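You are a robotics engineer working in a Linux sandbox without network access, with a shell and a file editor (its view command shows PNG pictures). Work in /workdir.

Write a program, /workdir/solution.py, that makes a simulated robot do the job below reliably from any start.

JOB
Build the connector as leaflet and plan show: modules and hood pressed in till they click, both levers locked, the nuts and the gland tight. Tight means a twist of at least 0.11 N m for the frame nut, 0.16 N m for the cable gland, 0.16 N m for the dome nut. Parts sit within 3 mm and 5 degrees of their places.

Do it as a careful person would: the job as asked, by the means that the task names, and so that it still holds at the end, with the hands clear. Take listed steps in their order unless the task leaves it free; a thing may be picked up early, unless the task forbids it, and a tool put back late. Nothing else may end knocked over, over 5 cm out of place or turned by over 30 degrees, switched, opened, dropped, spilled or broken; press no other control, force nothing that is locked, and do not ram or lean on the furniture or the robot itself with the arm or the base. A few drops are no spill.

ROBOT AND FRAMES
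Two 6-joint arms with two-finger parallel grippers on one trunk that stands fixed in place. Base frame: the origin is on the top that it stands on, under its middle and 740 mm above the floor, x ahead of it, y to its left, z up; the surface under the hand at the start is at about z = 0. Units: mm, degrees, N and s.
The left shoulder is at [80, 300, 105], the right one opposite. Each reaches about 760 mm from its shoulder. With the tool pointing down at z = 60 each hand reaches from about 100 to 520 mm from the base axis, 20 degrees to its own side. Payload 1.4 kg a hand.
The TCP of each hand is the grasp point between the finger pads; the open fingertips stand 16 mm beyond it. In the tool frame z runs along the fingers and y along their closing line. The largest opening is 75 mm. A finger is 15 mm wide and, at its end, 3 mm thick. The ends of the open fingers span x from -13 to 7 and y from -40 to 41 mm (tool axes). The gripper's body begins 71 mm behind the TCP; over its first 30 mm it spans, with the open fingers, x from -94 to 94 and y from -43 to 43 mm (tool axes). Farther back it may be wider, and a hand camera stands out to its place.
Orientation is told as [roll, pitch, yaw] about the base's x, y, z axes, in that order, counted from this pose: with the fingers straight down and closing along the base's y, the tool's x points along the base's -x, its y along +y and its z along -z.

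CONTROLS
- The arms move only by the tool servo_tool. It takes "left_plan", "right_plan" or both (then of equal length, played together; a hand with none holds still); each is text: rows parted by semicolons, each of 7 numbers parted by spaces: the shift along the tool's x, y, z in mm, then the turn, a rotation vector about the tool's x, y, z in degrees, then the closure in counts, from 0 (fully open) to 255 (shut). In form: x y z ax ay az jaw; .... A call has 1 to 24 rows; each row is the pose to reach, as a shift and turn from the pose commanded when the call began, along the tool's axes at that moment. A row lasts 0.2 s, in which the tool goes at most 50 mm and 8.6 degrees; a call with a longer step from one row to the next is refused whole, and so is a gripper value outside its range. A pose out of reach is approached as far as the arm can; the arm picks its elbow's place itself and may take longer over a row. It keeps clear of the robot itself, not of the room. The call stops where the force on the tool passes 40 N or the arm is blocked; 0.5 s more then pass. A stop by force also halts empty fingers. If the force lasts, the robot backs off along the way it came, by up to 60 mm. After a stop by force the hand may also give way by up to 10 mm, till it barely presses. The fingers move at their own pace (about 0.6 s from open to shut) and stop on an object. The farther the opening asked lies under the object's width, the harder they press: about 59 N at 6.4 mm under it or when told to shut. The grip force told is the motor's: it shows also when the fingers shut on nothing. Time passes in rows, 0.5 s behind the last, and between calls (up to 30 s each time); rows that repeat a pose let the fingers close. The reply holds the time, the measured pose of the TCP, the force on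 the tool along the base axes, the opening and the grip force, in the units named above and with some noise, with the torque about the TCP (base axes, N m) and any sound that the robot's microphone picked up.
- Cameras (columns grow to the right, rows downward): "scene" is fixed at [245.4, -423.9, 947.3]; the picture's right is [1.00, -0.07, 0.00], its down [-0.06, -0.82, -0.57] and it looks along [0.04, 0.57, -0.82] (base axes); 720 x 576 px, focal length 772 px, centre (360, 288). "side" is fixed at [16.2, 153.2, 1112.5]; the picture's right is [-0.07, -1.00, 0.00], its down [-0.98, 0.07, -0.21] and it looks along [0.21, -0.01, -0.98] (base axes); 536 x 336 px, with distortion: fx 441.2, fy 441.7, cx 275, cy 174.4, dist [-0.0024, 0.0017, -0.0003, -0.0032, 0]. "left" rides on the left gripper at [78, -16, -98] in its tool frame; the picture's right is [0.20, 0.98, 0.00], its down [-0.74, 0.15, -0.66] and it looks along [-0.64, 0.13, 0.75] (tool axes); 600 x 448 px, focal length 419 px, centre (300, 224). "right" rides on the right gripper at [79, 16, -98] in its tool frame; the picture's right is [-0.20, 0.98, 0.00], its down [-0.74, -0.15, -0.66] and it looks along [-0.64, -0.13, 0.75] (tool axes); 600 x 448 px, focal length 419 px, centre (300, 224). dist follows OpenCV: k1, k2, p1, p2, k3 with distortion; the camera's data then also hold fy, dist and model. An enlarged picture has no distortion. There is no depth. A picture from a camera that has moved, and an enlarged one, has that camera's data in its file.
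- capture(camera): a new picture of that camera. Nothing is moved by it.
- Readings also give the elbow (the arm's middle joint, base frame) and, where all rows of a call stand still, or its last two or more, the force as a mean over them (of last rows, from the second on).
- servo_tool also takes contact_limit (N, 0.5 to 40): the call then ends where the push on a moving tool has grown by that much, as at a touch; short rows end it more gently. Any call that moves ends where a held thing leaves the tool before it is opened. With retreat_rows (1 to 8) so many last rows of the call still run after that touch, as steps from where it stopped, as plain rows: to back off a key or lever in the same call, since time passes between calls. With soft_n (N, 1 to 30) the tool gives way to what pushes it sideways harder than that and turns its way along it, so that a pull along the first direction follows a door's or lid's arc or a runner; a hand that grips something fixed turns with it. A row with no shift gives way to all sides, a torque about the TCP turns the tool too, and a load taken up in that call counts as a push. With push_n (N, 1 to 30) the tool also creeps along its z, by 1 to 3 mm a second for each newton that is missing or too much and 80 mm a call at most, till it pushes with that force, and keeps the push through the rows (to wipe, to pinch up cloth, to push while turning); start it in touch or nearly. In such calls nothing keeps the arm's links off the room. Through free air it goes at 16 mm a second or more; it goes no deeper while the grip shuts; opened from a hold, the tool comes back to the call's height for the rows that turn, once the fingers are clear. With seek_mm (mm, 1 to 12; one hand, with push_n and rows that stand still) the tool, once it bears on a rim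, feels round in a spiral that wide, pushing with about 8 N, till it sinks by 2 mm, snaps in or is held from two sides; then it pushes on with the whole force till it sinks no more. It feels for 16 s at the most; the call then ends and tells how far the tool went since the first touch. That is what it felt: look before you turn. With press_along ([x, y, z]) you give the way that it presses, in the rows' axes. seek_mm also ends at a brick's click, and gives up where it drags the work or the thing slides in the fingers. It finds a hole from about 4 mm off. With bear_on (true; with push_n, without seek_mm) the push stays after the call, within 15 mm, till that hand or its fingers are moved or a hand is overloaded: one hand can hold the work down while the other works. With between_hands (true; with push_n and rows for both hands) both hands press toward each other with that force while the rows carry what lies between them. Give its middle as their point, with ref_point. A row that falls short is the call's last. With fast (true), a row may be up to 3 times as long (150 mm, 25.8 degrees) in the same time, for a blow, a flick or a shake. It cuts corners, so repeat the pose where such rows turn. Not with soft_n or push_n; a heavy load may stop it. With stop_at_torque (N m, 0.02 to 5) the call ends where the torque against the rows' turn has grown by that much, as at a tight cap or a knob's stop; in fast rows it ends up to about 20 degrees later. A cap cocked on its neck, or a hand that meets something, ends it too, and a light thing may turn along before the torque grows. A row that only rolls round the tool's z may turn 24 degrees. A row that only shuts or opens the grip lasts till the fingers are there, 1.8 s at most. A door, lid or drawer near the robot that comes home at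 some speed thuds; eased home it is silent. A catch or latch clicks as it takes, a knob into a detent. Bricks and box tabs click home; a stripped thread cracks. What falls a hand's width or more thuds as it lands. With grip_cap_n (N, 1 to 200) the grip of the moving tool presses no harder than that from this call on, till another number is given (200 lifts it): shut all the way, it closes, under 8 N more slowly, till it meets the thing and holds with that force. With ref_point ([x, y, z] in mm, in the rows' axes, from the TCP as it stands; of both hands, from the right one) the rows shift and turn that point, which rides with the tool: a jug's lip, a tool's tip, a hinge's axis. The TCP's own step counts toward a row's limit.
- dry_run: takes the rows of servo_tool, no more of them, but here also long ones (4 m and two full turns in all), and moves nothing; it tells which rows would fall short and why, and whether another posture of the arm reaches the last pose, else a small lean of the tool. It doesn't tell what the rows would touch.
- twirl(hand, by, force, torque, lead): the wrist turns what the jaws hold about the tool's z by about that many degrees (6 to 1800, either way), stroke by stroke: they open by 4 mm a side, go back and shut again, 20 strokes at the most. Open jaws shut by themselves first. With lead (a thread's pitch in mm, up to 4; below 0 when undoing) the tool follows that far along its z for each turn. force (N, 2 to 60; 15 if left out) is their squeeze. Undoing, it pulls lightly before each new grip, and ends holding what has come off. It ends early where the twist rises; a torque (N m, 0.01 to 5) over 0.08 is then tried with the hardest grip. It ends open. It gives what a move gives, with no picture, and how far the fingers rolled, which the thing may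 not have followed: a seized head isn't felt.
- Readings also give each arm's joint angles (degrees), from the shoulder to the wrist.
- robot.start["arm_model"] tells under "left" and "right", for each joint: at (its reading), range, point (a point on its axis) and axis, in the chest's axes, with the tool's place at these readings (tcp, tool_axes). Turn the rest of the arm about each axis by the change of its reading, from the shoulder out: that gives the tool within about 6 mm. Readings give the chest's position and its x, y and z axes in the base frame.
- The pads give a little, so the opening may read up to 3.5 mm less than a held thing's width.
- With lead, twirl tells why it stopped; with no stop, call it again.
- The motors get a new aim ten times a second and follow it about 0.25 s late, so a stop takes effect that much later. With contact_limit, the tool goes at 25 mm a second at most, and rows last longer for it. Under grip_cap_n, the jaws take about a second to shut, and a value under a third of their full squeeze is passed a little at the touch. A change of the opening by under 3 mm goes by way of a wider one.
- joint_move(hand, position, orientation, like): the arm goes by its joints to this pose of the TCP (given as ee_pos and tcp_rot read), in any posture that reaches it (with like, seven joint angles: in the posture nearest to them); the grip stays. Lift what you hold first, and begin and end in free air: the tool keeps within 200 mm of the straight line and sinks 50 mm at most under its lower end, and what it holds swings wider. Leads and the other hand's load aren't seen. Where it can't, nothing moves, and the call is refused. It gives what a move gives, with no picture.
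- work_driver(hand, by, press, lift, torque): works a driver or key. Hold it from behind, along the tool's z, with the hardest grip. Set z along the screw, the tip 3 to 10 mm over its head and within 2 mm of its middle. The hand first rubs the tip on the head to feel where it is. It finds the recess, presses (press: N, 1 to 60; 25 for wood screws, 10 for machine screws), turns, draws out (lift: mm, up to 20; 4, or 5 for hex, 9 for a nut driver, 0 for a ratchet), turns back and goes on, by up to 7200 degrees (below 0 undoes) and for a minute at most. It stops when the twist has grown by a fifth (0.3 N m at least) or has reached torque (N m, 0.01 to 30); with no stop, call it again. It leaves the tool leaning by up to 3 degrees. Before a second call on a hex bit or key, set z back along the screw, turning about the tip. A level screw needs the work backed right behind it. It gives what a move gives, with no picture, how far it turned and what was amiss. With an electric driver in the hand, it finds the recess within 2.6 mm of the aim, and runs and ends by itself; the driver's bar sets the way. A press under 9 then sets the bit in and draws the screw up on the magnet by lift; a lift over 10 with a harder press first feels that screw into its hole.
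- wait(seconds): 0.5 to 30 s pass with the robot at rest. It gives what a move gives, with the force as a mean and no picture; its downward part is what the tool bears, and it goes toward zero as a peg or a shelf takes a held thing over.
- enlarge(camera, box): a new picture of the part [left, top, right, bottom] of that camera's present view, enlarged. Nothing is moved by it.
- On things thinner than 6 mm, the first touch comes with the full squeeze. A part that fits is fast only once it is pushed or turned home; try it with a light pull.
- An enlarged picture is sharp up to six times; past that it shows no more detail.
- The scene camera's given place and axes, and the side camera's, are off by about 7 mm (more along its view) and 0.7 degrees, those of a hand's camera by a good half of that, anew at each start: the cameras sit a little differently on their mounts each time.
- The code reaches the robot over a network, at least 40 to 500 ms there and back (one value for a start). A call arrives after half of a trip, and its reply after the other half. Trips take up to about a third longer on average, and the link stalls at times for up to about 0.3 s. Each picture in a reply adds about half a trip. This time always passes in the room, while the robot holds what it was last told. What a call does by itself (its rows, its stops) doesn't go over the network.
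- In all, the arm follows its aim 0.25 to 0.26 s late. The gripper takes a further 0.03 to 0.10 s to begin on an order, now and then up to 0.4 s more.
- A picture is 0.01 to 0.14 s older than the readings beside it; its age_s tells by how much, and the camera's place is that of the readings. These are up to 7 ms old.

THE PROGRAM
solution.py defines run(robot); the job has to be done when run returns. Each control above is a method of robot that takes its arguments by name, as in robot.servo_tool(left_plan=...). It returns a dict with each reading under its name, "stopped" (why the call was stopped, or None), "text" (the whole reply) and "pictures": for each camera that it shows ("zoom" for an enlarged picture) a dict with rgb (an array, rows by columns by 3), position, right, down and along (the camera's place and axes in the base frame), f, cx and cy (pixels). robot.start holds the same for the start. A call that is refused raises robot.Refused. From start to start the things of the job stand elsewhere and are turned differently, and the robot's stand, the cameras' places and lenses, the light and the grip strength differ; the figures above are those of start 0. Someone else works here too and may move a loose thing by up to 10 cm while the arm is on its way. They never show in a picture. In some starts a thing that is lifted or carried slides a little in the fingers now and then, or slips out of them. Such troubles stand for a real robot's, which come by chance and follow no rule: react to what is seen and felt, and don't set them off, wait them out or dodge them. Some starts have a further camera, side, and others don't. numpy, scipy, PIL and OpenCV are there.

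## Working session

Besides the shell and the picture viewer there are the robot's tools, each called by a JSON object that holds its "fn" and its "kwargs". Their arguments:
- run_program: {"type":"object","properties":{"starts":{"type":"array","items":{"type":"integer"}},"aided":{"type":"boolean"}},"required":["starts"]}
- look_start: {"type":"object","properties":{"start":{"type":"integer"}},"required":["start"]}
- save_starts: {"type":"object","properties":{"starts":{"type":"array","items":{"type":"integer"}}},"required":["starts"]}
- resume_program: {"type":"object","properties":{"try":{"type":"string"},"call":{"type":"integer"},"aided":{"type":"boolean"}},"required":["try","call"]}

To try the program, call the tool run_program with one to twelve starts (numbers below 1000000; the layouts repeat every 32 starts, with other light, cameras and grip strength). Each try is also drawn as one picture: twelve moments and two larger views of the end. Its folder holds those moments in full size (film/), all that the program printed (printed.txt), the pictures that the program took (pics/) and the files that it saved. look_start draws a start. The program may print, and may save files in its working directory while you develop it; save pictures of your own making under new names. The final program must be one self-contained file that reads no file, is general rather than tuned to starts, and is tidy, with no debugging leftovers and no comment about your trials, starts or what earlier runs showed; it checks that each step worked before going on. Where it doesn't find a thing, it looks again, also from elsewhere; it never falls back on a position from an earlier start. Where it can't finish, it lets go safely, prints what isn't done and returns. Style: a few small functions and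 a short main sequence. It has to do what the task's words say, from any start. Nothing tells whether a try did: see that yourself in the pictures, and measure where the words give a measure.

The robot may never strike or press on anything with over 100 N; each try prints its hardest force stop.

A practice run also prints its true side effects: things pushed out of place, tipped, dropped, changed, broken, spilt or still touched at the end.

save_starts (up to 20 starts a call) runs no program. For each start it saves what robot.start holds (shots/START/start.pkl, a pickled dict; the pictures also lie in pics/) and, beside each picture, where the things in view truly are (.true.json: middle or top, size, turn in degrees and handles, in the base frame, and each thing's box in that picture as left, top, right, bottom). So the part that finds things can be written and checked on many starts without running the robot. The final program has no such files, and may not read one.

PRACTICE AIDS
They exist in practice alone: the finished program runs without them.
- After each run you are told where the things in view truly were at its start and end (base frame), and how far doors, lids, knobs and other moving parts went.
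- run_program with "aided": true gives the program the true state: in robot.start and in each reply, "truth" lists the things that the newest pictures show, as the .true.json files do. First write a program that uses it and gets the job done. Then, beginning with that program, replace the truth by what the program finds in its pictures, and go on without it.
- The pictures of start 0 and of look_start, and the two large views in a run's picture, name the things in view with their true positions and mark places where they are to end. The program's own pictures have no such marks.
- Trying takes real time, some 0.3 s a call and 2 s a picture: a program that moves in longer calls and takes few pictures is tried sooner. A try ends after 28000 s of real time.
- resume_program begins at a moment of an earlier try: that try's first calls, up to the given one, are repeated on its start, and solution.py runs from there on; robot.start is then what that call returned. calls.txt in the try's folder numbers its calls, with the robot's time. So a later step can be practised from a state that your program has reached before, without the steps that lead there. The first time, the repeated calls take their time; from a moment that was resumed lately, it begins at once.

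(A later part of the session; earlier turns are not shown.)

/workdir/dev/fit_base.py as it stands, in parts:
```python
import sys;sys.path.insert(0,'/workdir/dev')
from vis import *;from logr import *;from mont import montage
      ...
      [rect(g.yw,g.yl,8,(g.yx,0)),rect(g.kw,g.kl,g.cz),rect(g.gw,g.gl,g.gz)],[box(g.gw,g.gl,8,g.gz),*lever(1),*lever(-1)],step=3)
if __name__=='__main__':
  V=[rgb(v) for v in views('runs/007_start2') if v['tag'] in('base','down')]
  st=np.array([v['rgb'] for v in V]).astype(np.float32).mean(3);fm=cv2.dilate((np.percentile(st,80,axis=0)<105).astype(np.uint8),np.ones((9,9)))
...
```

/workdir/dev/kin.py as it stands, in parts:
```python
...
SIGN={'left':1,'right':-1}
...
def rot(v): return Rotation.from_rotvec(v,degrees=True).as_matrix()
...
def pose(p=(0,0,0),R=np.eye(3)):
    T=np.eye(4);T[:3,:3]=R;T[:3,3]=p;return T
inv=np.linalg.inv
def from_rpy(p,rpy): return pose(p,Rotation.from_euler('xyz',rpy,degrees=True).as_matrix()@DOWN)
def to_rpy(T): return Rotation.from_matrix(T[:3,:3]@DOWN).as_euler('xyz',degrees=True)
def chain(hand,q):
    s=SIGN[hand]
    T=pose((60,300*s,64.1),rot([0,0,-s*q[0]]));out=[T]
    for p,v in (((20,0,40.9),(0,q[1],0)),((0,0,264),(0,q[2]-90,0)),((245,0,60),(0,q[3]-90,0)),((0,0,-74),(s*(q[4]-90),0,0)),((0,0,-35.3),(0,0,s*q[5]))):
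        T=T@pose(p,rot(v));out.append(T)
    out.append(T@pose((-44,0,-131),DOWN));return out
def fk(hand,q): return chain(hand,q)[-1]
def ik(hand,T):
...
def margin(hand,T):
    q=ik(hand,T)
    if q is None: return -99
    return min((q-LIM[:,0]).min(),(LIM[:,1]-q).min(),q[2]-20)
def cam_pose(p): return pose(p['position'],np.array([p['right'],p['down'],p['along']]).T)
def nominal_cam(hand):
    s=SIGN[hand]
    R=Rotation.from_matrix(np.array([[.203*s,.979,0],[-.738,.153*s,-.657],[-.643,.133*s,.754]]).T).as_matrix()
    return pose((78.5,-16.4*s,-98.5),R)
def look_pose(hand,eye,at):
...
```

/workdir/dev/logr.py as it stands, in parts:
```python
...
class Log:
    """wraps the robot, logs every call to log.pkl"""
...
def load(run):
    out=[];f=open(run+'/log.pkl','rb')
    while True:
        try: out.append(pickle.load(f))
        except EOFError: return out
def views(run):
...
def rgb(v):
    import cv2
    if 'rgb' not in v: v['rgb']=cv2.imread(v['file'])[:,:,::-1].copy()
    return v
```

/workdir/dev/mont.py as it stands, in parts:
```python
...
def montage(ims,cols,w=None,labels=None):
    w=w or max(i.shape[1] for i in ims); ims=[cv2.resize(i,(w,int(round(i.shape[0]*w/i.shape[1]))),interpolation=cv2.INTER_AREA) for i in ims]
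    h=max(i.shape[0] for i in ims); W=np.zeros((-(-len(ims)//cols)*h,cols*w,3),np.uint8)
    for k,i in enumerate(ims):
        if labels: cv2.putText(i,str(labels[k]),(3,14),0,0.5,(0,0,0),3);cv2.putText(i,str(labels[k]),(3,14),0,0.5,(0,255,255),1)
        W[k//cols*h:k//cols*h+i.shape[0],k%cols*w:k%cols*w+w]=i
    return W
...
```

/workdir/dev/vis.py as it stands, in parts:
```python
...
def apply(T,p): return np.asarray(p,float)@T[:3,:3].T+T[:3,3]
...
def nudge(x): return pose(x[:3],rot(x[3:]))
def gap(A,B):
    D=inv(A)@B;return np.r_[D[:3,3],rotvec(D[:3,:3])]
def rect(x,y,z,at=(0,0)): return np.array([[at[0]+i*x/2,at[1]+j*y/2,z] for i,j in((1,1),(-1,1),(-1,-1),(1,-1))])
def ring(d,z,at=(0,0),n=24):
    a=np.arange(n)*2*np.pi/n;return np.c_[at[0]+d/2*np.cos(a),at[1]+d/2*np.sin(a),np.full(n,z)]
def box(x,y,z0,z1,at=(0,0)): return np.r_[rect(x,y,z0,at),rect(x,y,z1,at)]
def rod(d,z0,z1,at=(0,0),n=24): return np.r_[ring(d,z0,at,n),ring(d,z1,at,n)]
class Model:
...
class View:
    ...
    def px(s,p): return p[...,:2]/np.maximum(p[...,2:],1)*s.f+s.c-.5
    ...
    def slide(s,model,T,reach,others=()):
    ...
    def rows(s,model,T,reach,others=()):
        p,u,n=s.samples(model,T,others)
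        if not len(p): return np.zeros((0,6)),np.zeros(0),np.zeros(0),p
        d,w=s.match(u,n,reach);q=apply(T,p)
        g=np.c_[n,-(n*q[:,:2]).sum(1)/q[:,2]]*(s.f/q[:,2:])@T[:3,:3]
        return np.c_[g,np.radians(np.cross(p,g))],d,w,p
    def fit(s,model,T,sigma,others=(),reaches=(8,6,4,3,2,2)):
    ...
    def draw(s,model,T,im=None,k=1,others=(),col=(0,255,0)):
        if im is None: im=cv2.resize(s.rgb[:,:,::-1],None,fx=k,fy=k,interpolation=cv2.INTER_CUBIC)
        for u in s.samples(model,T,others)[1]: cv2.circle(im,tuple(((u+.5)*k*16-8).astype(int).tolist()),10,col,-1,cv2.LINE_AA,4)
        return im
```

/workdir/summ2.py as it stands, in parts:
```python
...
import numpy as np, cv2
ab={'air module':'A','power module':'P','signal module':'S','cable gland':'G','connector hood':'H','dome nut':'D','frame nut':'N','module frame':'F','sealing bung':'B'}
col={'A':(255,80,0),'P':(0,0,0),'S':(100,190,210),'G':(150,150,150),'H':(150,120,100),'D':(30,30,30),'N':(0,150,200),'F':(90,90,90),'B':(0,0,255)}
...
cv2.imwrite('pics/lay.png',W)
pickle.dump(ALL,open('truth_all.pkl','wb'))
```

View /workdir/pics/m.png

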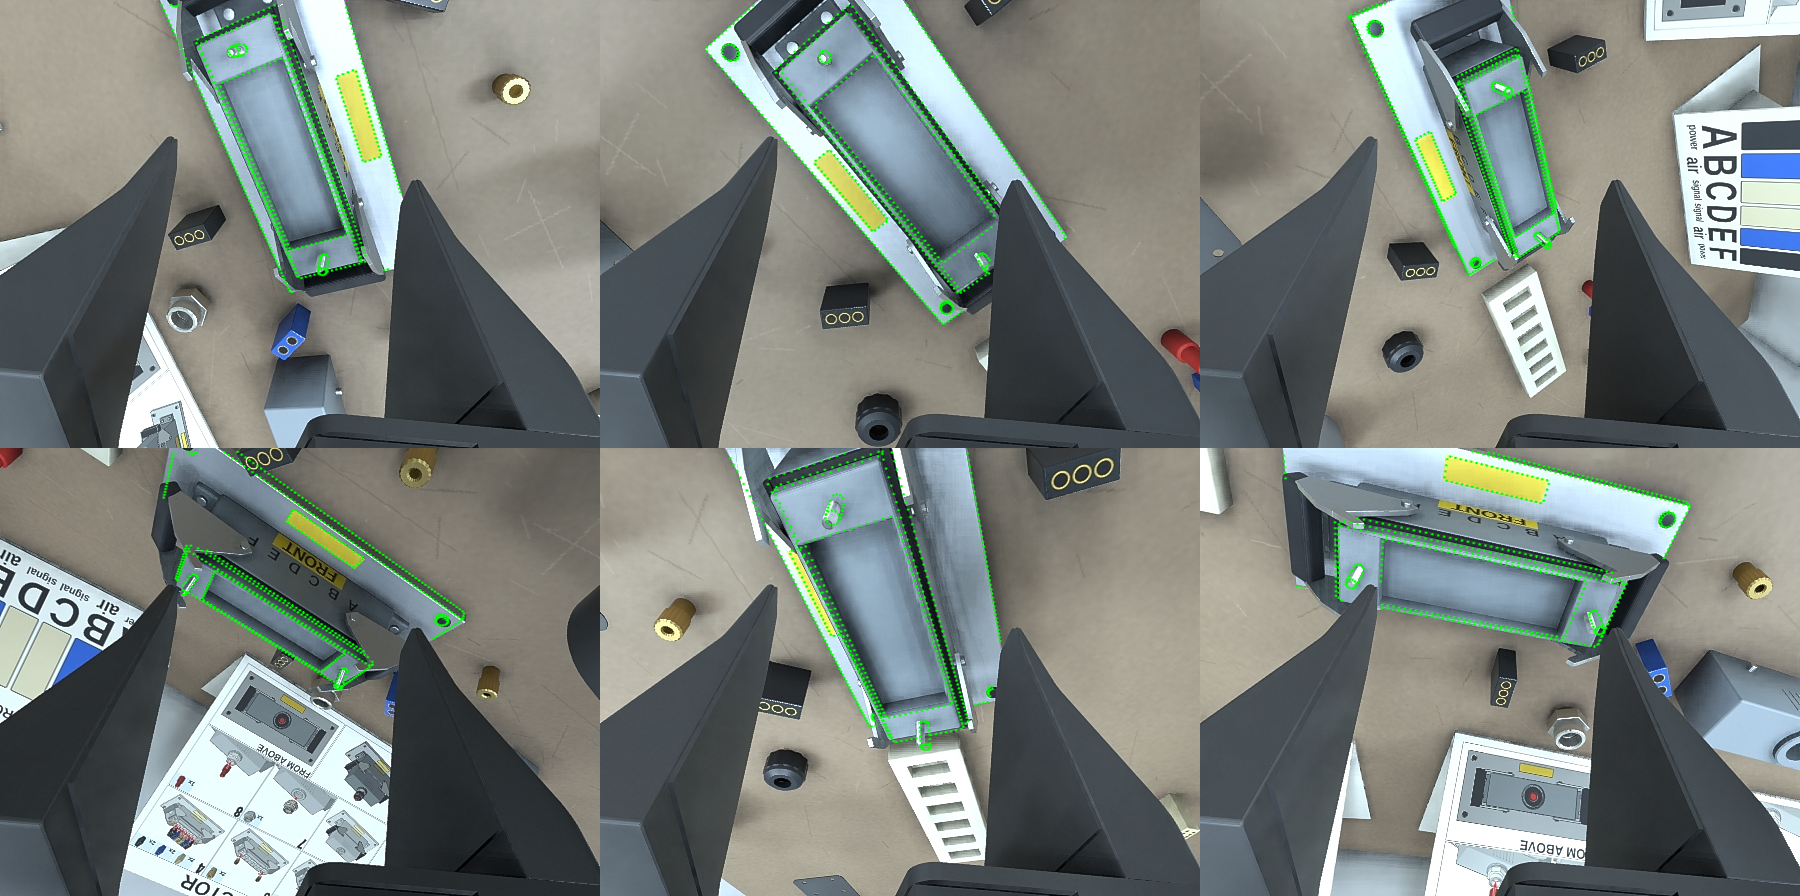

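```bash
cd /workdir; python3 - <<'E'
import sys;sys.path.insert(0,'dev')
from logr import *;from mont import *
f=lambda n:cv2.imread(f'runs/008_start5/pics/{n}_zoom.png')
def crop(n,x0,y0,x1,y1): 
    i=f(n);h,w=i.shape[:2];return np.clip(i[int(y0*h):int(y1*h),int(x0*w):int(x1*w)]*1.3,0,255).astype(np.uint8)
cv2.imwrite('pics/m.png',montage([crop('011',.1,.05,.9,.85),crop('025',.1,.1,.9,.9),crop('034',.15,.15,.75,.75),crop('029',.2,0,.9,.7),crop('096',.4,.1,.9,.6),crop('246',.3,.3,.85,.85),crop('274',.25,.3,.8,.85),crop('063',.15,.2,.75,.8),crop('218',.1,0,.95,.85)],3,620))
E
```

```text
(no output)
```

View /workdir/pics/m.png

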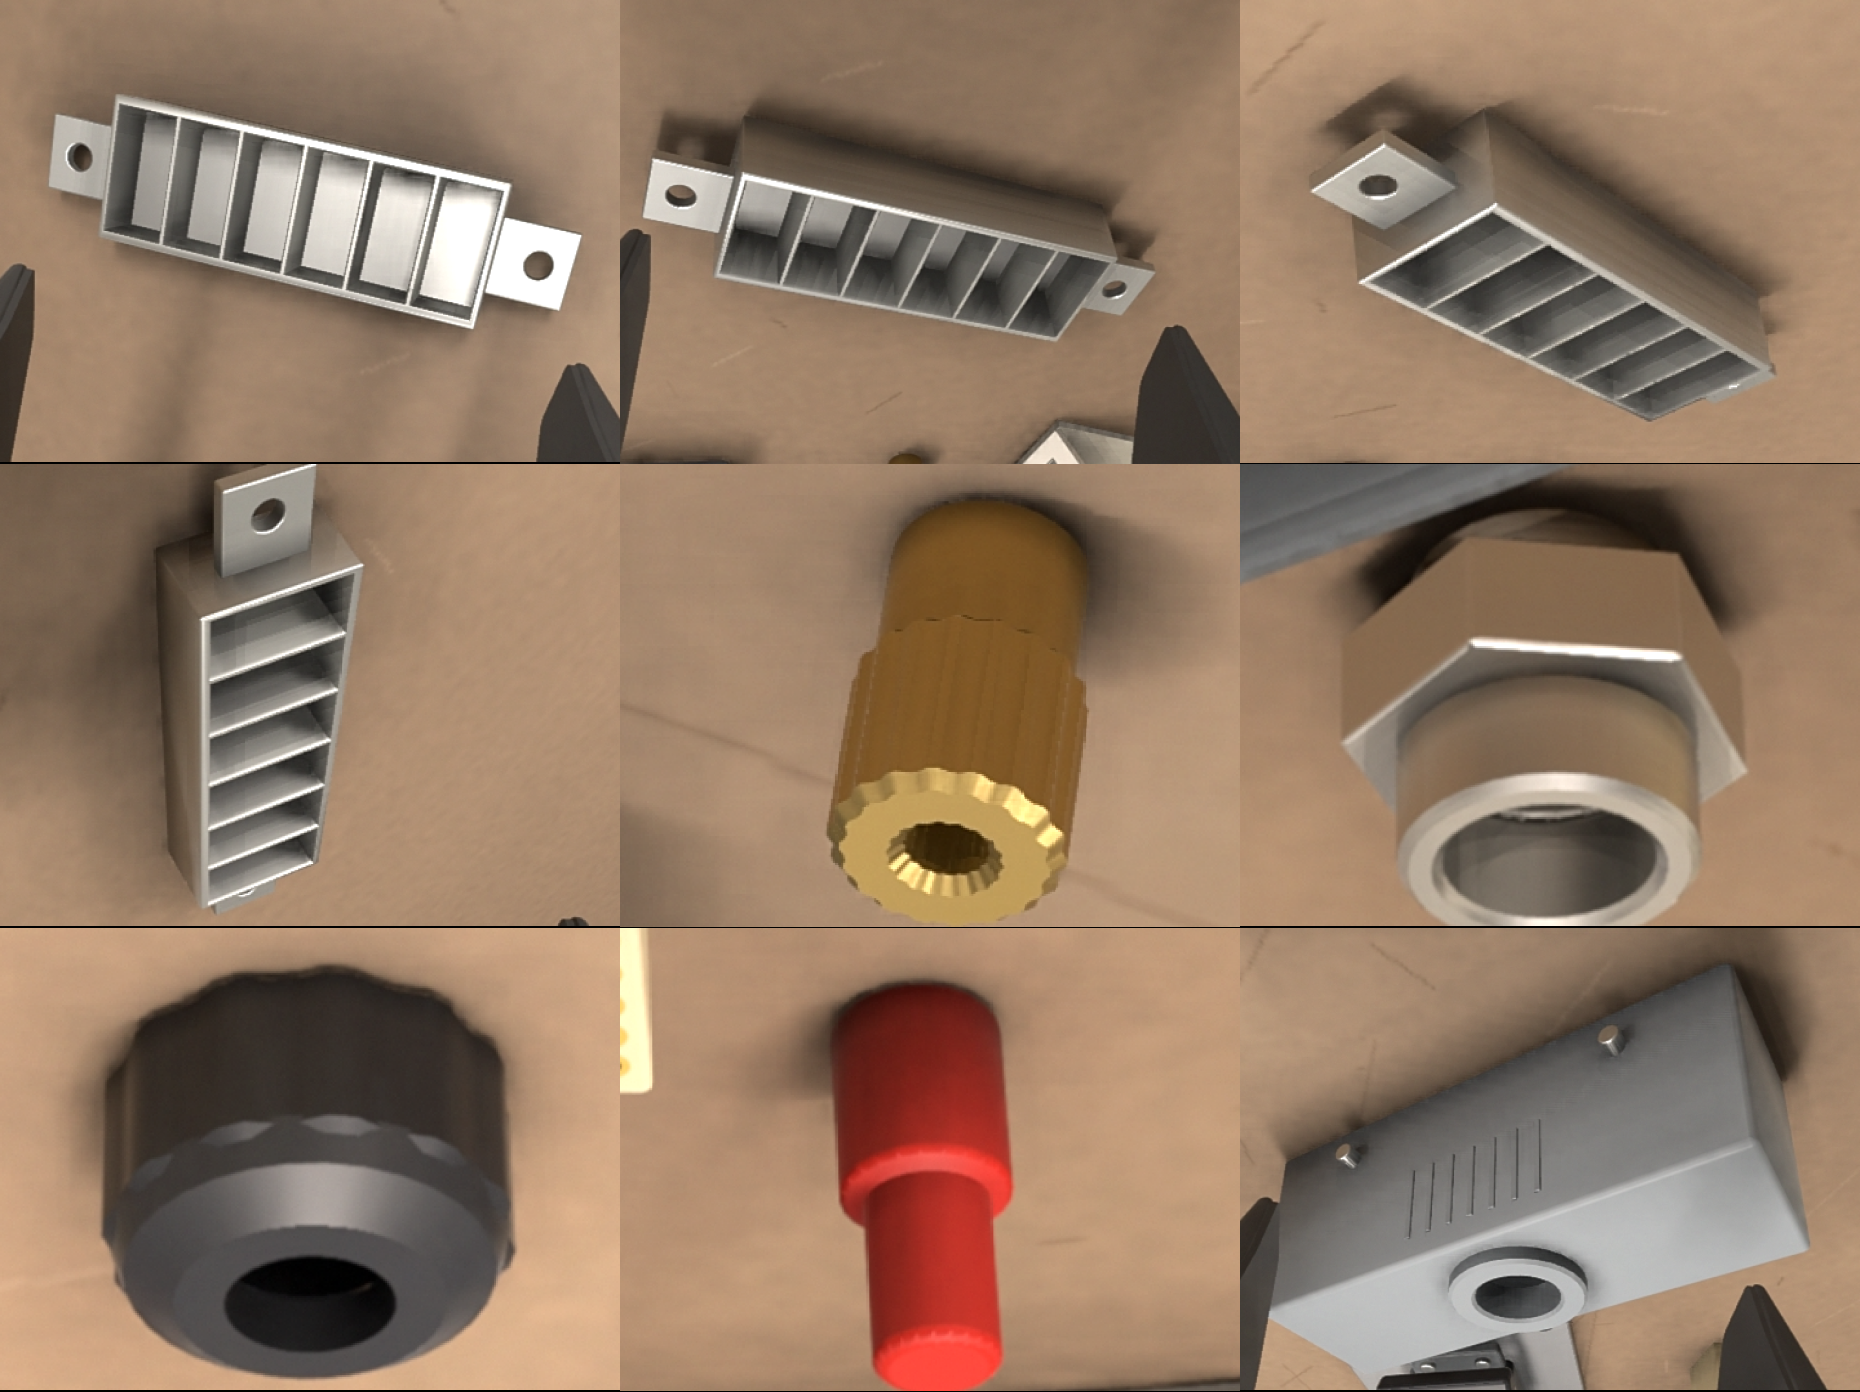

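```bash
cd /workdir; cat > dev/joint.py <<'E'
import sys;sys.path.insert(0,'/workdir/dev')
from vis import *;from logr import *;from mont import montage
import pickle,os,fit_base
from scipy.spatial import cKDTree
O=lambda P:type('o',(),P)
def mod(P,k):
    g=O(P);m={'air':[ring(g.d,g.h,(0,j*g.p),16) for j in (1,-1)],'power':[ring(g.d,g.h,(0,j*g.p),16) for j in (1,0,-1)],'signal':[ring(g.d,g.h,(i*g.q,j*g.p),8) for i in (1,-1) for j in (-2.5,-1.5,-.5,.5,1.5,2.5)]}[k]
    return Model([box(g.w,g.l,0,g.h)],m,step=1.5)
def frame(P):
    g=O(P);return Model([box(g.l,g.w,0,g.h),*[box(g.el-g.l/2,g.ew,g.e0,g.e1,(s*(g.el+g.l/2)/2,0)) for s in(1,-1)]],[*[rect(g.sw,g.sl,g.h,(g.p*k,0)) for k in np.arange(6)-2.5],*[ring(g.hd,g.e1,(s*g.hx,0),12) for s in (1,-1)]])
def nut(P):
    g=O(P);return Model([rod(g.d0,0,g.z1),np.r_[rod(g.d1,g.z1,g.z2),ring(g.d3,g.h)]],[ring(g.hd,g.h)],step=1.5)
def bung(P):
    g=O(P);return Model([rod(g.d0,0,g.z1),rod(g.d1,g.z1,g.h)],step=1.5)
def gland(P):
    g=O(P);return Model([rod(g.d0,0,g.z1),apply(pose(R=rot([0,0,30])),rod(g.d1,g.z1,g.z2,n=6)),rod(g.d2,g.z2,g.h)],[ring(g.hd,g.h)])
def dome(P):
    g=O(P);return Model([np.r_[rod(g.d0,0,g.z1),ring(g.d1,g.h)]],[ring(g.hd,g.h)])
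def hood(P):
    g=O(P);return Model([box(g.l,g.w,0,g.h),rod(g.d,g.h,g.z),*[apply(pose((i*g.px,0,g.pz),rot([90*j,0,0])),rod(g.pd,g.w/2,g.pl,n=12)) for i in (1,-1) for j in(1,-1)]],[ring(g.hd,g.z)],step=3)
def holder(P):
    g=O(P);return Model([box(g.l,g.w,0,g.h)],[rect(g.sw,g.sl,g.h,(g.p*k,0)) for k in np.arange(6)-2.5],step=3)
D={'base':(fit_base.base,fit_base.P0),'air module':(lambda P:mod(P,'air'),dict(w=14,l=31,h=36,d=8,p=6.8,q=0)),'power module':(lambda P:mod(P,'power'),dict(w=14,l=31,h=36,d=6.5,p=8.3,q=0)),
'signal module':(lambda P:mod(P,'signal'),dict(w=14,l=31,h=36,d=2.2,p=4.2,q=3.3)),'module frame':(frame,dict(l=103,w=37,h=22,el=72,ew=22,e0=10,e1=13,sw=15.6,sl=33,p=16.6,hd=7,hx=63.5)),
'frame nut':(nut,dict(d0=14,z1=12,d1=15.6,z2=25,d3=13.6,h=26,hd=6.5)),'sealing bung':(bung,dict(d0=18,z1=22,d1=12,h=40)),'cable gland':(gland,dict(d0=25,z1=9,d1=36.6,z2=21,d2=25,h=31,hd=19)),
'dome nut':(dome,dict(d0=35,z1=17,d1=23,h=22.4,hd=14)),'connector hood':(hood,dict(l=155,w=48,h=60,d=36,z=65,px=45,pz=12,pd=5,pl=31,hd=23)),'module holder':(holder,dict(l=200,w=60,h=18,sw=16.5,sl=33,p=30))}
def union(items):
    U=Model.__new__(Model);U.solids=[];U.planes=[];E=[]
    for m,T in items:
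        U.solids+=[apply(T,p) for p in m.solids];U.planes+=[P@inv(T) for P in m.planes];e=m.edges.copy();e[:,:3]=apply(T,e[:,:3])
        for k in (3,6,9): e[:,k:k+3]=e[:,k:k+3]@T[:3,:3].T
        E.append(e)
    U.edges=np.vstack(E);return U
if __name__=='__main__':
  TR=pickle.load(open('truth_all.pkl','rb'))
  if os.path.exists('dev/joint.pkl'): PAR,objs,cams=pickle.load(open('dev/joint.pkl','rb'))
  else:
    PAR={k:dict(v[1]) for k,v in D.items()};objs=[];cams={}
    for s,by in ((2,190),(5,-10)):
        objs.append([s,'base',pose((283,by,0))]);objs.append([s,'module holder',pose((263,by-255,0),rot([0,0,-90]))])
        for t in TR[s]:
            if t['name'] in D and t['name']!='module holder': objs.append([s,t['name'],pose((*t['centre'][:2],0),rot([0,0,t['yaw']]))])
    for o in objs: o.append(o[2].copy())
  VS=[]
  for s,run in ((2,'runs/007_start2'),(5,'runs/008_start5')):
    V=[rgb(v) for v in views(run) if v['tag']!='finger'];fm={}
    for h in ('left','right'):
        a=[v['rgb'].mean(2) for v in V if v['cam']==h and not v['zoom']]
        if a: fm[h]=cv2.dilate((np.percentile(a,80,axis=0)<105).astype(np.uint8),np.ones((9,9)))
    for v in V:
        w=View(v);w.s=s;w.v=v
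        k=w.f/419;w.free=1-cv2.warpAffine(fm[v['cam']],np.array([[k,0,w.c[0]-300*k],[0,k,w.c[1]-224*k]]),tuple(map(int,w.size)),flags=cv2.INTER_NEAREST)
        if v['zoom'] and k>3:
            w.img=cv2.GaussianBlur(w.img,(0,0),1.0)
        w.key=VS[-1].key if v['zoom'] else v['file'];VS.append(w)
  MM={k:D[k][0](PAR[k]) for k in D}
  for w in VS:
    if w.key in cams: continue
    U=union([(MM[o[1]],o[2]) for o in objs if o[0]==w.s and np.linalg.norm(o[2][:3,3]-w.T[:3,3])<550]);T=inv(w.T)
    sc,T1=max([w.slide(U,pose(R=rot([0,0,a]))@T,50) for a in (-4,-2,0,2,4)],key=lambda x:x[0]);w._resp=None
    T2,q,H=w.fit(U,T1,[30,30,30,5,5,5],reaches=(12,10,8,6,4,4,3));cams[w.key]=T2
  names=[(k,p) for k in D for p in PAR[k]];keys=list(cams);n0=len(names);n1=n0+3*len(objs);N=n1+6*len(keys)
  for reach in eval(sys.argv[1]):
    MM={k:D[k][0](PAR[k]) for k in D};dM={}
    for k in D:
        e=MM[k].edges;dM[k]=(cKDTree(e[:,:3]),[])
        for p in PAR[k]:
            e2=D[k][0]({**PAR[k],p:PAR[k][p]+.01}).edges;d=(e2[cKDTree(e2[:,:3]).query(e[:,:3])[1],:3]-e[:,:3])/.01;d[np.abs(d).max(1)>4]=0;dM[k][1].append(d)
    H=np.zeros((N,N));g=np.zeros(N);res=[]
    for w in VS:
        C=cams[w.key];ci=n1+6*keys.index(w.key);near=[(i,o) for i,o in enumerate(objs) if o[0]==w.s and 0<(C@o[2])[2,3]<520 and (np.abs(w.px((C@o[2])[:3,3])-w.size/2)<w.size/2+w.f*.3).all()]
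        k=w.f/419;r=int(round(reach*k**.8))
        for i,o in near:
            J,d,w0,p=w.rows(MM[o[1]],C@o[2],r,[(MM[b[1]],C@b[2]) for j,b in near if j!=i and b[1] in('base','connector hood')])
            if not len(d): continue
            gw=J[:,:3]@o[2][:3,:3].T;pw=apply(o[2],p);ix=dM[o[1]][0].query(p)[1]
            A=np.c_[np.array([(dd[ix]*J[:,:3]).sum(1) for dd in dM[o[1]][1]]).T,J[:,[0,1,5]],gw,np.radians(np.cross(pw,gw))]
            a=names.index((o[1],list(PAR[o[1]])[0]));col=np.r_[a:a+len(PAR[o[1]]),n0+3*i:n0+3*i+3,ci:ci+6]
            ww=w0/(1+(d/(.4*r))**2)**2/k;H[np.ix_(col,col)]+=A.T*ww@A;g[col]+=A.T*ww@d;res+=list(np.abs(d[w0>.5])/k)
    for i,o in enumerate(objs):
        a=n0+3*i;e=gap(o[3],o[2])[[0,1,5]];W=np.array([1,1,1])*(1e4 if o[1]=='base' else 100)
        H[a:a+3,a:a+3]+=np.diag(W);g[a:a+3]-=W*e
    x=np.linalg.solve(H+np.eye(N)*.05,g)
    for (k,p),d in zip(names,x): PAR[k][p]+=np.clip(d*1.3,-1,1)
    for i,o in enumerate(objs): d=x[n0+3*i:];o[2]=o[2]@nudge(np.array([d[0],d[1],0,0,0,d[2]]))
    for i,k in enumerate(keys): cams[k]=cams[k]@nudge(x[n1+6*i:n1+6*i+6])
    print(reach,np.median(res),flush=True)
  pickle.dump((PAR,objs,cams),open('dev/joint.pkl','wb'))
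  for k in PAR: print(k,{p:round(float(v),2) for p,v in PAR[k].items()})
  ims=[];MM={k:D[k][0](PAR[k]) for k in D}
  for w in [w for w in VS if w.v['zoom']][2::3]:
    ims.append(w.draw(union([(MM[o[1]],o[2]) for o in objs if o[0]==w.s]),cams[w.key]))
  cv2.imwrite('pics/m.png',montage(ims,5,400))
E
time python3 dev/joint.py "[8,6,6,5,4,4,3,3,3,2,2,2]"
```

```text
8 0.8159513920545578
6 0.579066202044487
6 0.4822288155555725
5 0.418940007686615
4 0.37664398550987244
4 0.35848973301258663
3 0.3425042927265167
3 0.33036431670188904
3 0.3238637478570591
2 0.3089420199394226
2 0.3026736378669739
2 0.2988166809082031
base {'pw': 108.73, 'pl': 239.26, 'sx': 43.99, 'sy': 108.92, 'sd': 9.81, 'sz': 8.73, 'yx': -42.98, 'yw': 13.67, 'yl': 59.65, 'cw': 41.71, 'cl': 147.86, 'cz': 65.02, 'gw': 48.52, 'gl': 154.23, 'gz': 57.74, 'kw': 41.69, 'kl': 107.02, 'ty': 63.6, 'td': 3.12, 'tz': 81.24}
air module {'w': 13.95, 'l': 30.27, 'h': 35.46, 'd': 6.83, 'p': 6.51, 'q': 0.0}
power module {'w': 13.81, 'l': 30.35, 'h': 35.54, 'd': 4.94, 'p': 8.68, 'q': 0.0}
signal module {'w': 14.12, 'l': 30.79, 'h': 35.48, 'd': 2.28, 'p': 4.35, 'q': 3.59}
module frame {'l': 102.24, 'w': 36.67, 'h': 21.78, 'el': 72.21, 'ew': 19.63, 'e0': 13.29, 'e1': 13.35, 'sw': 17.01, 'sl': 32.38, 'p': 16.99, 'hd': 6.99, 'hx': 63.63}
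frame nut {'d0': 13.84, 'z1': 11.03, 'd1': 15.52, 'z2': 24.76, 'd3': 13.44, 'h': 25.04, 'hd': 6.29}
sealing bung {'d0': 17.67, 'z1': 19.21, 'd1': 12.82, 'h': 38.46}
cable gland {'d0': 23.95, 'z1': 7.87, 'd1': 37.14, 'z2': 18.23, 'd2': 27.03, 'h': 29.85, 'hd': 19.09}
dome nut {'d0': 36.1, 'z1': 14.99, 'd1': 24.2, 'h': 22.09, 'hd': 14.3}
connector hood {'l': 154.08, 'w': 50.21, 'h': 59.01, 'd': 39.22, 'z': 63.82, 'px': 45.12, 'pz': 13.35, 'pd': 5.28, 'pl': 30.53, 'hd': 24.68}
module holder {'l': 200.09, 'w': 59.94, 'h': 17.19, 'sw': 16.85, 'sl': 32.98, 'p': 32.06}
real	3m0.118s
user	4m1.785s
sys	0m6.917s
```

View /workdir/pics/m.png

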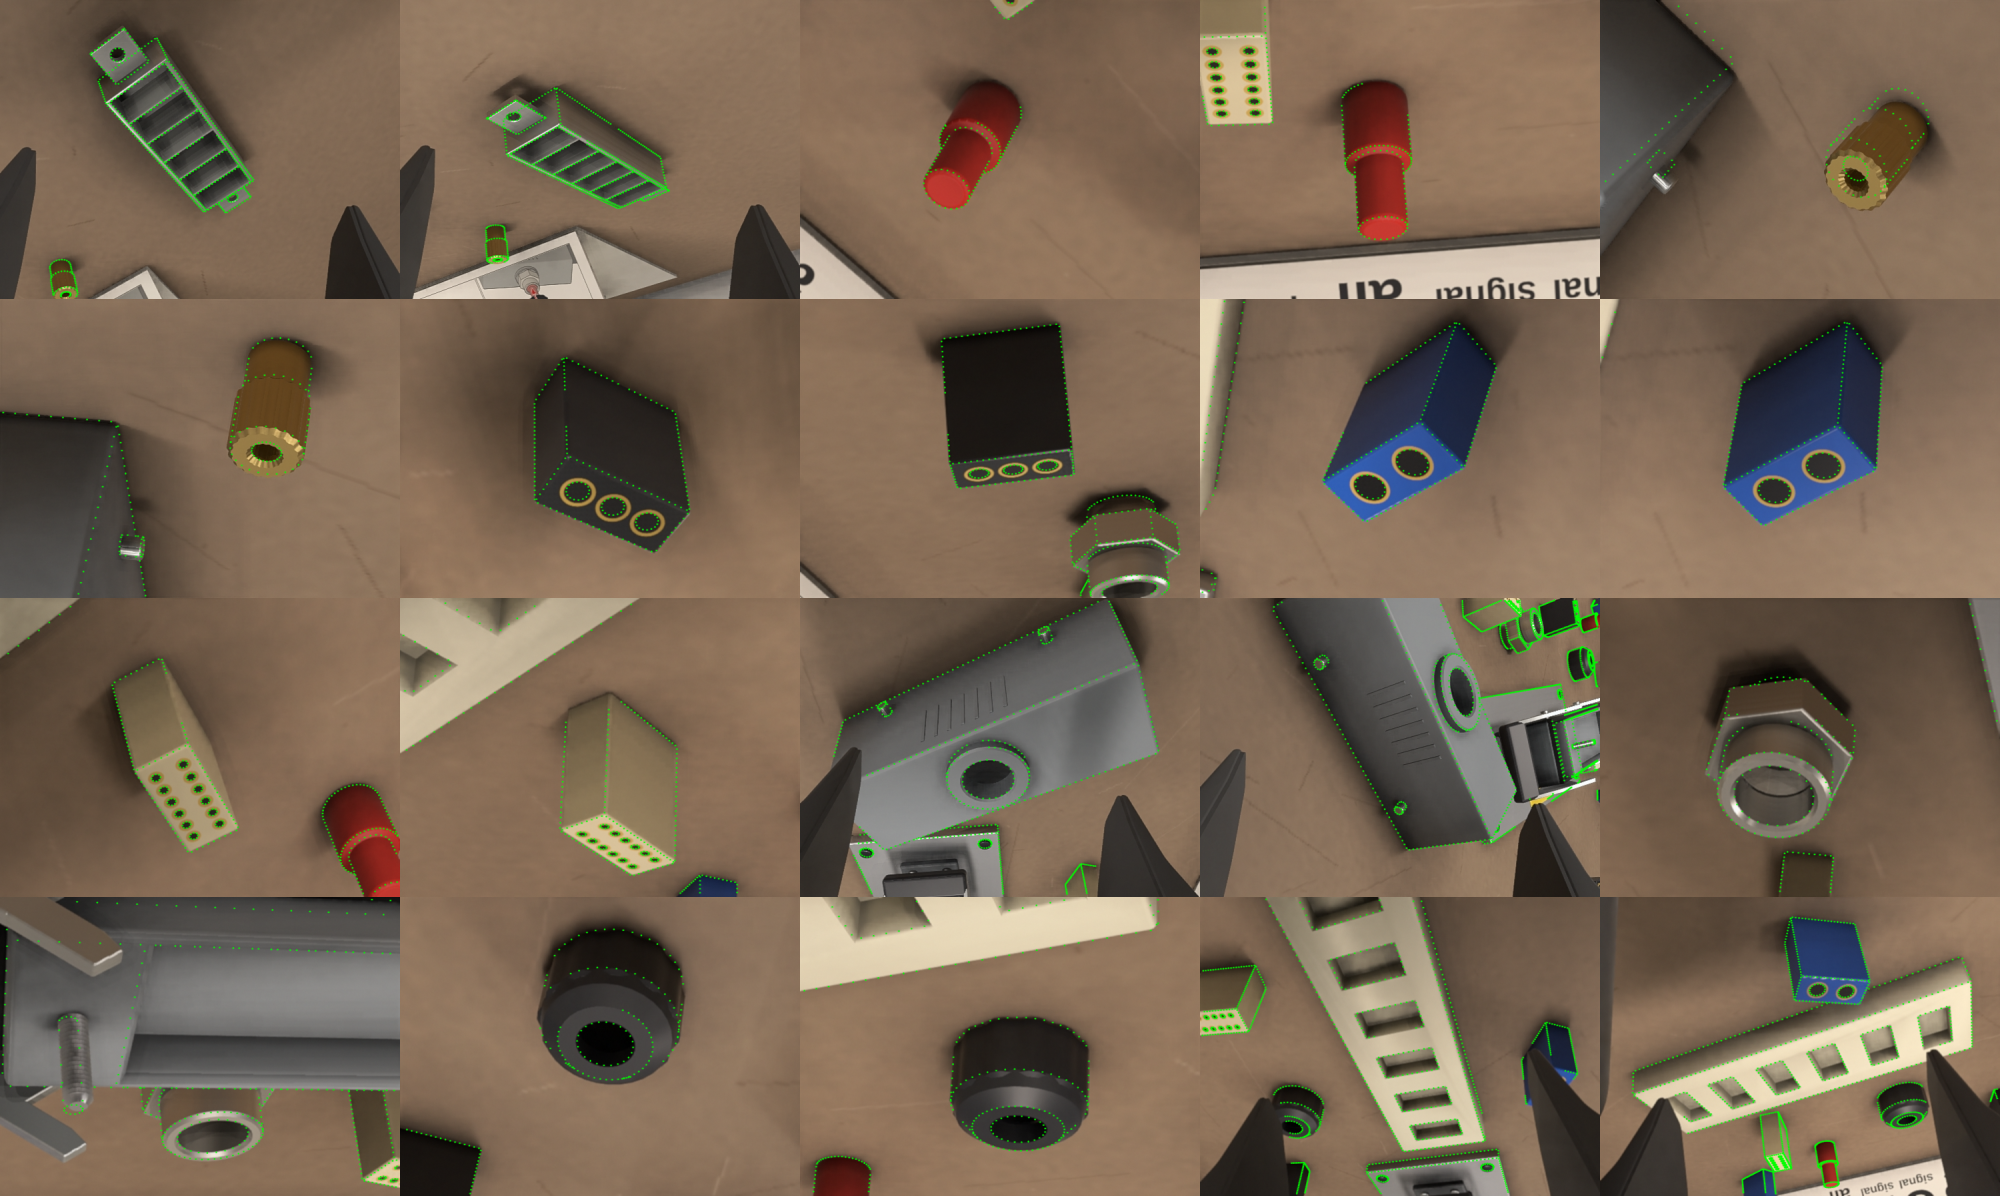

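```bash
cd /workdir; cat > dev/armerr.py <<'E'
import sys;sys.path.insert(0,'/workdir/dev')
from vis import *;from logr import *
import pickle
from scipy.optimize import least_squares
PAR,objs,cams=pickle.load(open('dev/joint.pkl','rb'))
AX=[2,1,1,1,0,2]
def torques(h,q,masses):
    c=chain(h,q);tau=np.zeros(6)
    pts=[(1,(0,0,132),masses[0]),(2,(122,0,45),masses[1]),(3,(20,0,-60),masses[2]),(4,(0,0,-20),masses[3]),(5,(masses[5],0,-50),masses[4])]
    for j in range(6):
        ax=c[j][:3,AX[j]]*([-SIGN[h],1,1,1,SIGN[h],SIGN[h]][j])
        for l,p,m in pts:
            if l>=j: tau[j]+=ax@np.cross((apply(c[l],p)-c[j][:3,3])/1000,[0,0,-9.81*m])
    return tau
for run,h in (('runs/007_start2','left'),('runs/008_start5','left'),('runs/008_start5','right')):
    V=[v for v in views(run) if v['file'] in cams and v['cam']==h]
    Q=[];TC=[];RC=[]
    for v in V:
        r=v['read'];T=from_rpy(r[h+'_ee_pos'],r[h+'_tcp_rot']);Q.append(ik(h,T));TC.append(inv(cams[v['file']]));RC.append(cam_pose(v))
    Q=np.array(Q);X=[inv(fk(h,q))@c for q,c in zip(Q,RC)];X0=X[0]@nudge(np.mean([gap(X[0],x) for x in X],0))
    print(run,h,len(V),'mount spread',np.std([gap(X0,x) for x in X],0))
    tau=np.array([torques(h,q,[1.2,1.0,.4,.4,.8,0]) for q in Q]);print('tau',tau.mean(0),tau.std(0))
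    def res(x,mode):
        out=[]
        for q,t,tc,rc in zip(Q,tau,TC,RC):
            dq=x[:6].copy()
            if mode>0: dq+=x[12:18]*t
            if mode>1: dq+=x[18:24]*np.tanh(t/.03)
            M=fk(h,q+dq)@inv(fk(h,q))@rc@nudge(x[6:12])
            if mode>2: M=nudge(x[24:30])@M
            out.append(gap(M@pose((0,0,200)),tc@pose((0,0,200)))*[1,1,.5,3,3,3])
        return np.r_[np.ravel(out),x*.05]
    for mode in (0,1,2,3):
        s=least_squares(res,np.zeros(30),args=(mode,),loss='soft_l1')
        r=s.fun[:-30].reshape(-1,6)/[1,1,.5,3,3,3]
        print(mode,'mad',1.48*np.median(np.abs(r),0),'\n    off',s.x[:6],'cam',s.x[6:12],'\n    comp',s.x[12:18],'back',s.x[18:24],'base',s.x[24:])
    pickle.dump((Q,TC,RC,tau),open(f'dev/arm_{run[-1]}{h}.pkl','wb'))
E
time python3 dev/armerr.py
```

```text
runs/007_start2 left 52 mount spread [0.46 0.6  0.4  0.05 0.06 0.05]
tau [0.   3.3  5.29 0.2  0.04 0.  ] [0.   1.68 0.12 0.24 0.26 0.  ]
0 mad [1.38 0.67 0.78 0.45 0.36 0.2 ] 
    off [-0.96 -0.07 -0.12  0.87 -0.52  0.01] cam [ 0.32 -0.72  4.4  -0.59  0.46 -0.39] 
    comp [0. 0. 0. 0. 0. 0.] back [0. 0. 0. 0. 0. 0.] base [0. 0. 0. 0. 0. 0.]
1 mad [1.16 0.66 0.71 0.36 0.38 0.2 ] 
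    off [-0.94 -0.13 -1.16  0.57 -0.51 -1.19] cam [-2.24 -0.35  3.59 -0.65  1.24 -1.32] 
    comp [ 0.    0.01  0.24  0.45 -0.49  0.  ] back [0. 0. 0. 0. 0. 0.] base [0. 0. 0. 0. 0. 0.]
2 mad [1.18 0.7  0.69 0.36 0.35 0.2 ] 
    off [-0.93 -0.19  0.12  0.49 -0.51 -0.66] cam [-1.15 -0.25  3.58 -0.66  0.91 -0.93] 
    comp [-0.   -0.02 -0.01  0.41 -0.85 -0.  ] back [-0.    0.16  0.12  0.07  0.11  0.  ] base [0. 0. 0. 0. 0. 0.]
3 mad [0.99 0.74 0.54 0.29 0.33 0.19] 
    off [-0.74  0.13 -0.63  1.01 -0.79 -0.33] cam [-1.26 -0.6   4.4  -0.61  1.01 -1.09] 
    comp [-0.   -0.    0.17  0.18 -0.29 -0.  ] back [ 0.    0.16 -0.63  0.08  0.11  0.  ] base [ 0.9   3.34 -3.22  0.22 -0.52 -0.3 ]
runs/008_start5 left 18 mount spread [0.56 0.3  0.3  0.05 0.04 0.03]
tau [ 0.    3.18  5.29  0.29  0.1  -0.  ] [0.   2.89 0.54 0.4  0.23 0.  ]
0 mad [3.61 2.26 5.49 0.29 0.36 0.41] 
    off [ 1.1  -1.85  3.39 -4.32  1.83  2.32] cam [10.04 10.39 -8.01 -0.15 -2.85  2.84] 
    comp [0. 0. 0. 0. 0. 0.] back [0. 0. 0. 0. 0. 0.] base [0. 0. 0. 0. 0. 0.]
1 mad [2.02 1.86 5.81 0.17 0.18 0.38] 
    off [ 1.04 -2.6  -0.66 -4.19  1.72  1.14] cam [ 7.84 10.69 -8.67 -0.13 -1.95  2.16] 
    comp [-0.    0.16  0.79 -0.75  0.32  0.  ] back [0. 0. 0. 0. 0. 0.] base [0. 0. 0. 0. 0. 0.]
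2 mad [1.65 1.48 5.66 0.18 0.2  0.26] 
    off [ 0.96 -2.52  0.45 -4.37  1.72  1.57] cam [ 8.91 10.33 -8.07 -0.16 -2.32  2.54] 
    comp [ 0.    0.09  0.48 -1.13 -0.8   0.  ] back [-0.    0.24  0.45  0.55  0.29  0.  ] base [0. 0. 0. 0. 0. 0.]
3 mad [0.35 0.65 0.9  0.13 0.34 0.16] 
    off [ 2.04 -0.74 -0.2  -3.19  1.98 -2.02] cam [ 2.13  2.88  0.16 -0.18 -0.27  0.11] 
    comp [-0.    0.02  0.21  0.13 -0.65 -0.  ] back [ 0.    0.36 -0.2   0.15  0.29 -0.  ] base [-1.63 -5.67  4.47 -0.35 -0.13  1.47]
runs/008_start5 right 42 mount spread [0.29 0.33 0.29 0.05 0.04 0.03]
tau [ 0.    4.2   5.43  0.28 -0.08  0.  ] [0.   2.6  0.27 0.28 0.24 0.  ]
0 mad [1.75 1.24 1.31 0.45 0.2  0.2 ] 
    off [-1.42 -0.46  0.95 -0.5  -2.32  9.53] cam [-16.72   3.68   4.34   0.15   5.64  -6.43] 
    comp [0. 0. 0. 0. 0. 0.] back [0. 0. 0. 0. 0. 0.] base [0. 0. 0. 0. 0. 0.]
1 mad [1.73 1.24 1.52 0.3  0.2  0.18] 
    off [-1.43 -0.72  0.82 -1.07 -2.37  8.65] cam [-14.74   5.35   2.03   0.2    5.07  -5.76] 
    comp [ 0.    0.05  0.15 -0.32 -1.05  0.  ] back [0. 0. 0. 0. 0. 0.] base [0. 0. 0. 0. 0. 0.]
2 mad [1.67 1.31 1.55 0.29 0.17 0.2 ] 
    off [-1.42 -0.87  0.8  -1.06 -2.37  8.26] cam [-13.94   5.13   2.02   0.2    4.82  -5.46] 
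    comp [ 0.    0.04  0.    0.02 -1.18  0.  ] back [-0.    0.19  0.8  -0.09  0.04  0.  ] base [0. 0. 0. 0. 0. 0.]
3 mad [0.31 0.33 0.49 0.12 0.1  0.09] 
    off [-1.26  0.09  0.25 -0.58 -2.73  1.86] cam [1.22 1.56 3.38 0.14 0.01 0.02] 
    comp [-0.    0.01  0.09  0.31  0.62 -0.  ] back [-0.    0.36  0.25  0.09  0.06  0.  ] base [ 1.71 -6.38 -2.62 -0.2  -1.32  0.65]
real	1m9.563s
user	1m10.621s
sys	0m0.092s
```

```bash
cd /workdir; cat > solution.py <<'E'
import sys,os,pickle,time
sys.path.insert(0,'/workdir/dev')
from kin import *
from logr import *
def run(robot):
    robot=Log(robot);sys.stdout=open('dbg.txt','w')
    def go(h,T):
        try: robot.joint_move(hand=h,position=T[:3,3].tolist(),orientation=to_rpy(T).tolist());robot.wait(seconds=0.5);return True
        except robot.Refused as e: print('refused',T[:3,3],e);return False
    def jaw(h,j): robot.servo_tool(**{h+'_plan':'0 0 0 0 0 0 %d'%j})
    # backlash test
    go('left',from_rpy([283,230,150],[0,0,-80]))
    robot.tag='back'
    for d in ([20,0,0,0,0,0],[-20,0,0,0,0,0],[0,20,0,0,0,0],[0,-20,0,0,0,0],[0,0,20,0,0,0],[0,0,-20,0,0,0],[0,0,0,5,0,0],[0,0,0,-5,0,0],[0,0,0,0,5,0],[0,0,0,0,-5,0],[0,0,0,0,0,8],[0,0,0,0,0,-8]):
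        a=' '.join(map(str,d))+' 0;';robot.servo_tool(left_plan=a*3+'0 0 0 0 0 0 0;'*3+'0 0 0 0 0 0 0');robot.wait(seconds=.5);robot.capture(camera='left')
    robot.tag='own'
    for h in ('left','right'):
      for j in (0,60,120,180,230,255,0):
        jaw(h,j);robot.capture(camera=h)
    go('left',from_rpy([300,350,170],[0,0,0]))
    robot.tag='finger'
    T=look_pose('right',np.array([330,-260,260.]),[330,20,170]);go('right',T@nominal_cam('right')@pose(R=rot([-12,0,0]))@inv(nominal_cam('right')))
    for rpy in ([0,0,0],[0,0,-45],[0,0,-90],[0,0,-135],[0,0,45],[-40,0,0],[-70,0,0],[0,-40,-90],[0,-70,-90],[0,-40,-45]):
        T=from_rpy([330,50,130],rpy)
        if margin('left',T)>0 and go('left',T):
          for j in (0,200):
            jaw('left',j);robot.capture(camera='right')
            if j==0: robot.enlarge(camera='right',box=[150,20,450,244])
    go('right',from_rpy([300,-350,170],[0,0,0]))
E
```

```text
(no output)
```

{"fn": "run_program", "kwargs": {"starts": [2]}}

```text
start 2: the program ran to its end; ended at 120 s after 142 calls; force stops 0; side effects: none; picture: runs/009_start2/film.png
truly, at the start (base frame, mm): module frame middle [154.0, 510.0, 11.0], turned -153.0 degrees; sealing bung middle [360.0, -59.0, 20.0], turned 168.0 degrees; frame nut middle [150.0, 201.0, 13.0], turned -148.0 degrees; frame nut middle [262.0, 372.0, 13.0], turned -77.0 degrees; power module middle [189.0, 132.0, 18.0], turned 57.0 degrees; air module middle [346.0, 340.0, 18.0], turned 125.0 degrees; signal module middle [466.0, -124.0, 18.0], turned -35.0 degrees; signal module middle [343.0, -200.0, 18.0], turned -15.0 degrees; air module middle [371.0, -112.0, 18.0], turned -104.0 degrees; power module middle [381.0, 228.0, 18.0], turned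 -90.0 degrees; connector hood middle [363.0, 460.0, 33.0], turned -97.0 degrees; cable gland middle [428.0, 298.0, 16.0], turned 140.0 degrees; dome nut middle [139.0, 35.0, 11.0], turned -68.0 degrees; left locking lever middle [283.0, 279.0, 41.0], turned to 35.0 degrees (shut 0.0, open 35.0); leaflet middle [582.0, 404.0, 133.0], turned -95.0 degrees; right locking lever middle [283.0, 101.0, 41.0], turned to 35.0 degrees (shut 0.0, open 35.0)
truly, at the end (base frame, mm): module frame middle [154.0, 510.0, 11.0], turned -153.0 degrees; sealing bung middle [360.0, -59.0, 20.0], turned 168.0 degrees; frame nut middle [150.0, 201.0, 13.0], turned -148.0 degrees; frame nut middle [262.0, 372.0, 13.0], turned -77.0 degrees; power module middle [189.0, 132.0, 18.0], turned 57.0 degrees; air module middle [346.0, 340.0, 18.0], turned 125.0 degrees; signal module middle [466.0, -124.0, 18.0], turned -35.0 degrees; signal module middle [343.0, -200.0, 18.0], turned -15.0 degrees; air module middle [371.0, -112.0, 18.0], turned -104.0 degrees; power module middle [381.0, 228.0, 18.0], turned -90.0 degrees; connector hood middle [363.0, 460.0, 33.0], turned -97.0 degrees; cable gland middle [428.0, 298.0, 16.0], turned 140.0 degrees; dome nut middle [139.0, 35.0, 11.0], turned -68.0 degrees; right locking lever middle [283.0, 101.0, 41.0], turned to 35.0 degrees (shut 0.0, open 35.0); module holder middle [263.0, -65.0, 9.0], turned -90.0 degrees; left locking lever middle [283.0, 279.0, 41.0], turned to 35.0 degrees (shut 0.0, open 35.0)
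truly, parts that move: left locking lever turns from 0 (shut) to 35 (open) degrees: 35 at the start, 35 to 35 on the way, 35 at the end; right locking lever turns from 0 (shut) to 35 (open) degrees: 35 at the start, 35 to 35 on the way, 35 at the end
```

```bash
cd /workdir; d=$(ls -d runs/* | tail -1); cat $d/dbg.txt | cut -c1-200|head -20; python3 - $d <<'E'
import sys;sys.path.insert(0,'dev')
from logr import *;from mont import *
from joint import *
V=[v for v in views(sys.argv[1]) if v['zoom']]
g=lambda i:(255*(i/255.)**.6).astype(np.uint8)
cv2.imwrite('pics/m.png',montage([g(cv2.imread(v['file'])) for v in V],4,500,[v['file'][-12:-9] for v in V]))
PAR,objs,cams=pickle.load(open('dev/joint.pkl','rb'));_,fm=pickle.load(open('dev/basefit.pkl','rb'))
U=union([(D[o[1]][0](PAR[o[1]]),o[2]) for o in objs if o[0]==2]);ref=None
for v in views(sys.argv[1]):
    if v['tag']=='back':
        w=View(rgb(v));w.free=1-fm
        T=w.slide(U,inv(w.T),50)[1] if ref is None else inv(w.T@ref)
        T,q,H=w.fit(U,T,[30]*3+[5]*3,reaches=(10,8,6,4,4,3,3,2,2));E=inv(w.T)@inv(T)
        if ref is None: ref=E
        X=nominal_cam('left');print(round(q,2),gap(ref@inv(X),E@inv(X)))
E
```

```text
0.48 [ 0.  0.  0. -0. -0.  0.]
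0.71 [-0.72 -5.5   0.97 -0.55 -0.14 -0.41]
0.71 [ 0.23 -5.06  0.84 -0.57 -0.17 -0.66]
0.72 [-0.72 -5.65  0.78 -0.57 -0.18 -0.44]
0.71 [-0.62 -5.55  0.82 -0.57 -0.17 -0.46]
0.71 [-0.42 -5.51  0.93 -0.53 -0.14 -0.45]
0.71 [ 0.04 -5.27  0.89 -0.55 -0.18 -0.65]
0.71 [-0.2  -5.53  1.01 -0.6  -0.15 -0.58]
0.71 [-0.62 -5.56  1.03 -0.55 -0.12 -0.41]
0.71 [ 0.13 -5.34  1.05 -0.54 -0.19 -0.67]
0.71 [-0.68 -5.55  0.93 -0.57 -0.15 -0.38]
0.71 [ 0.09 -5.18  0.87 -0.57 -0.18 -0.68]
```

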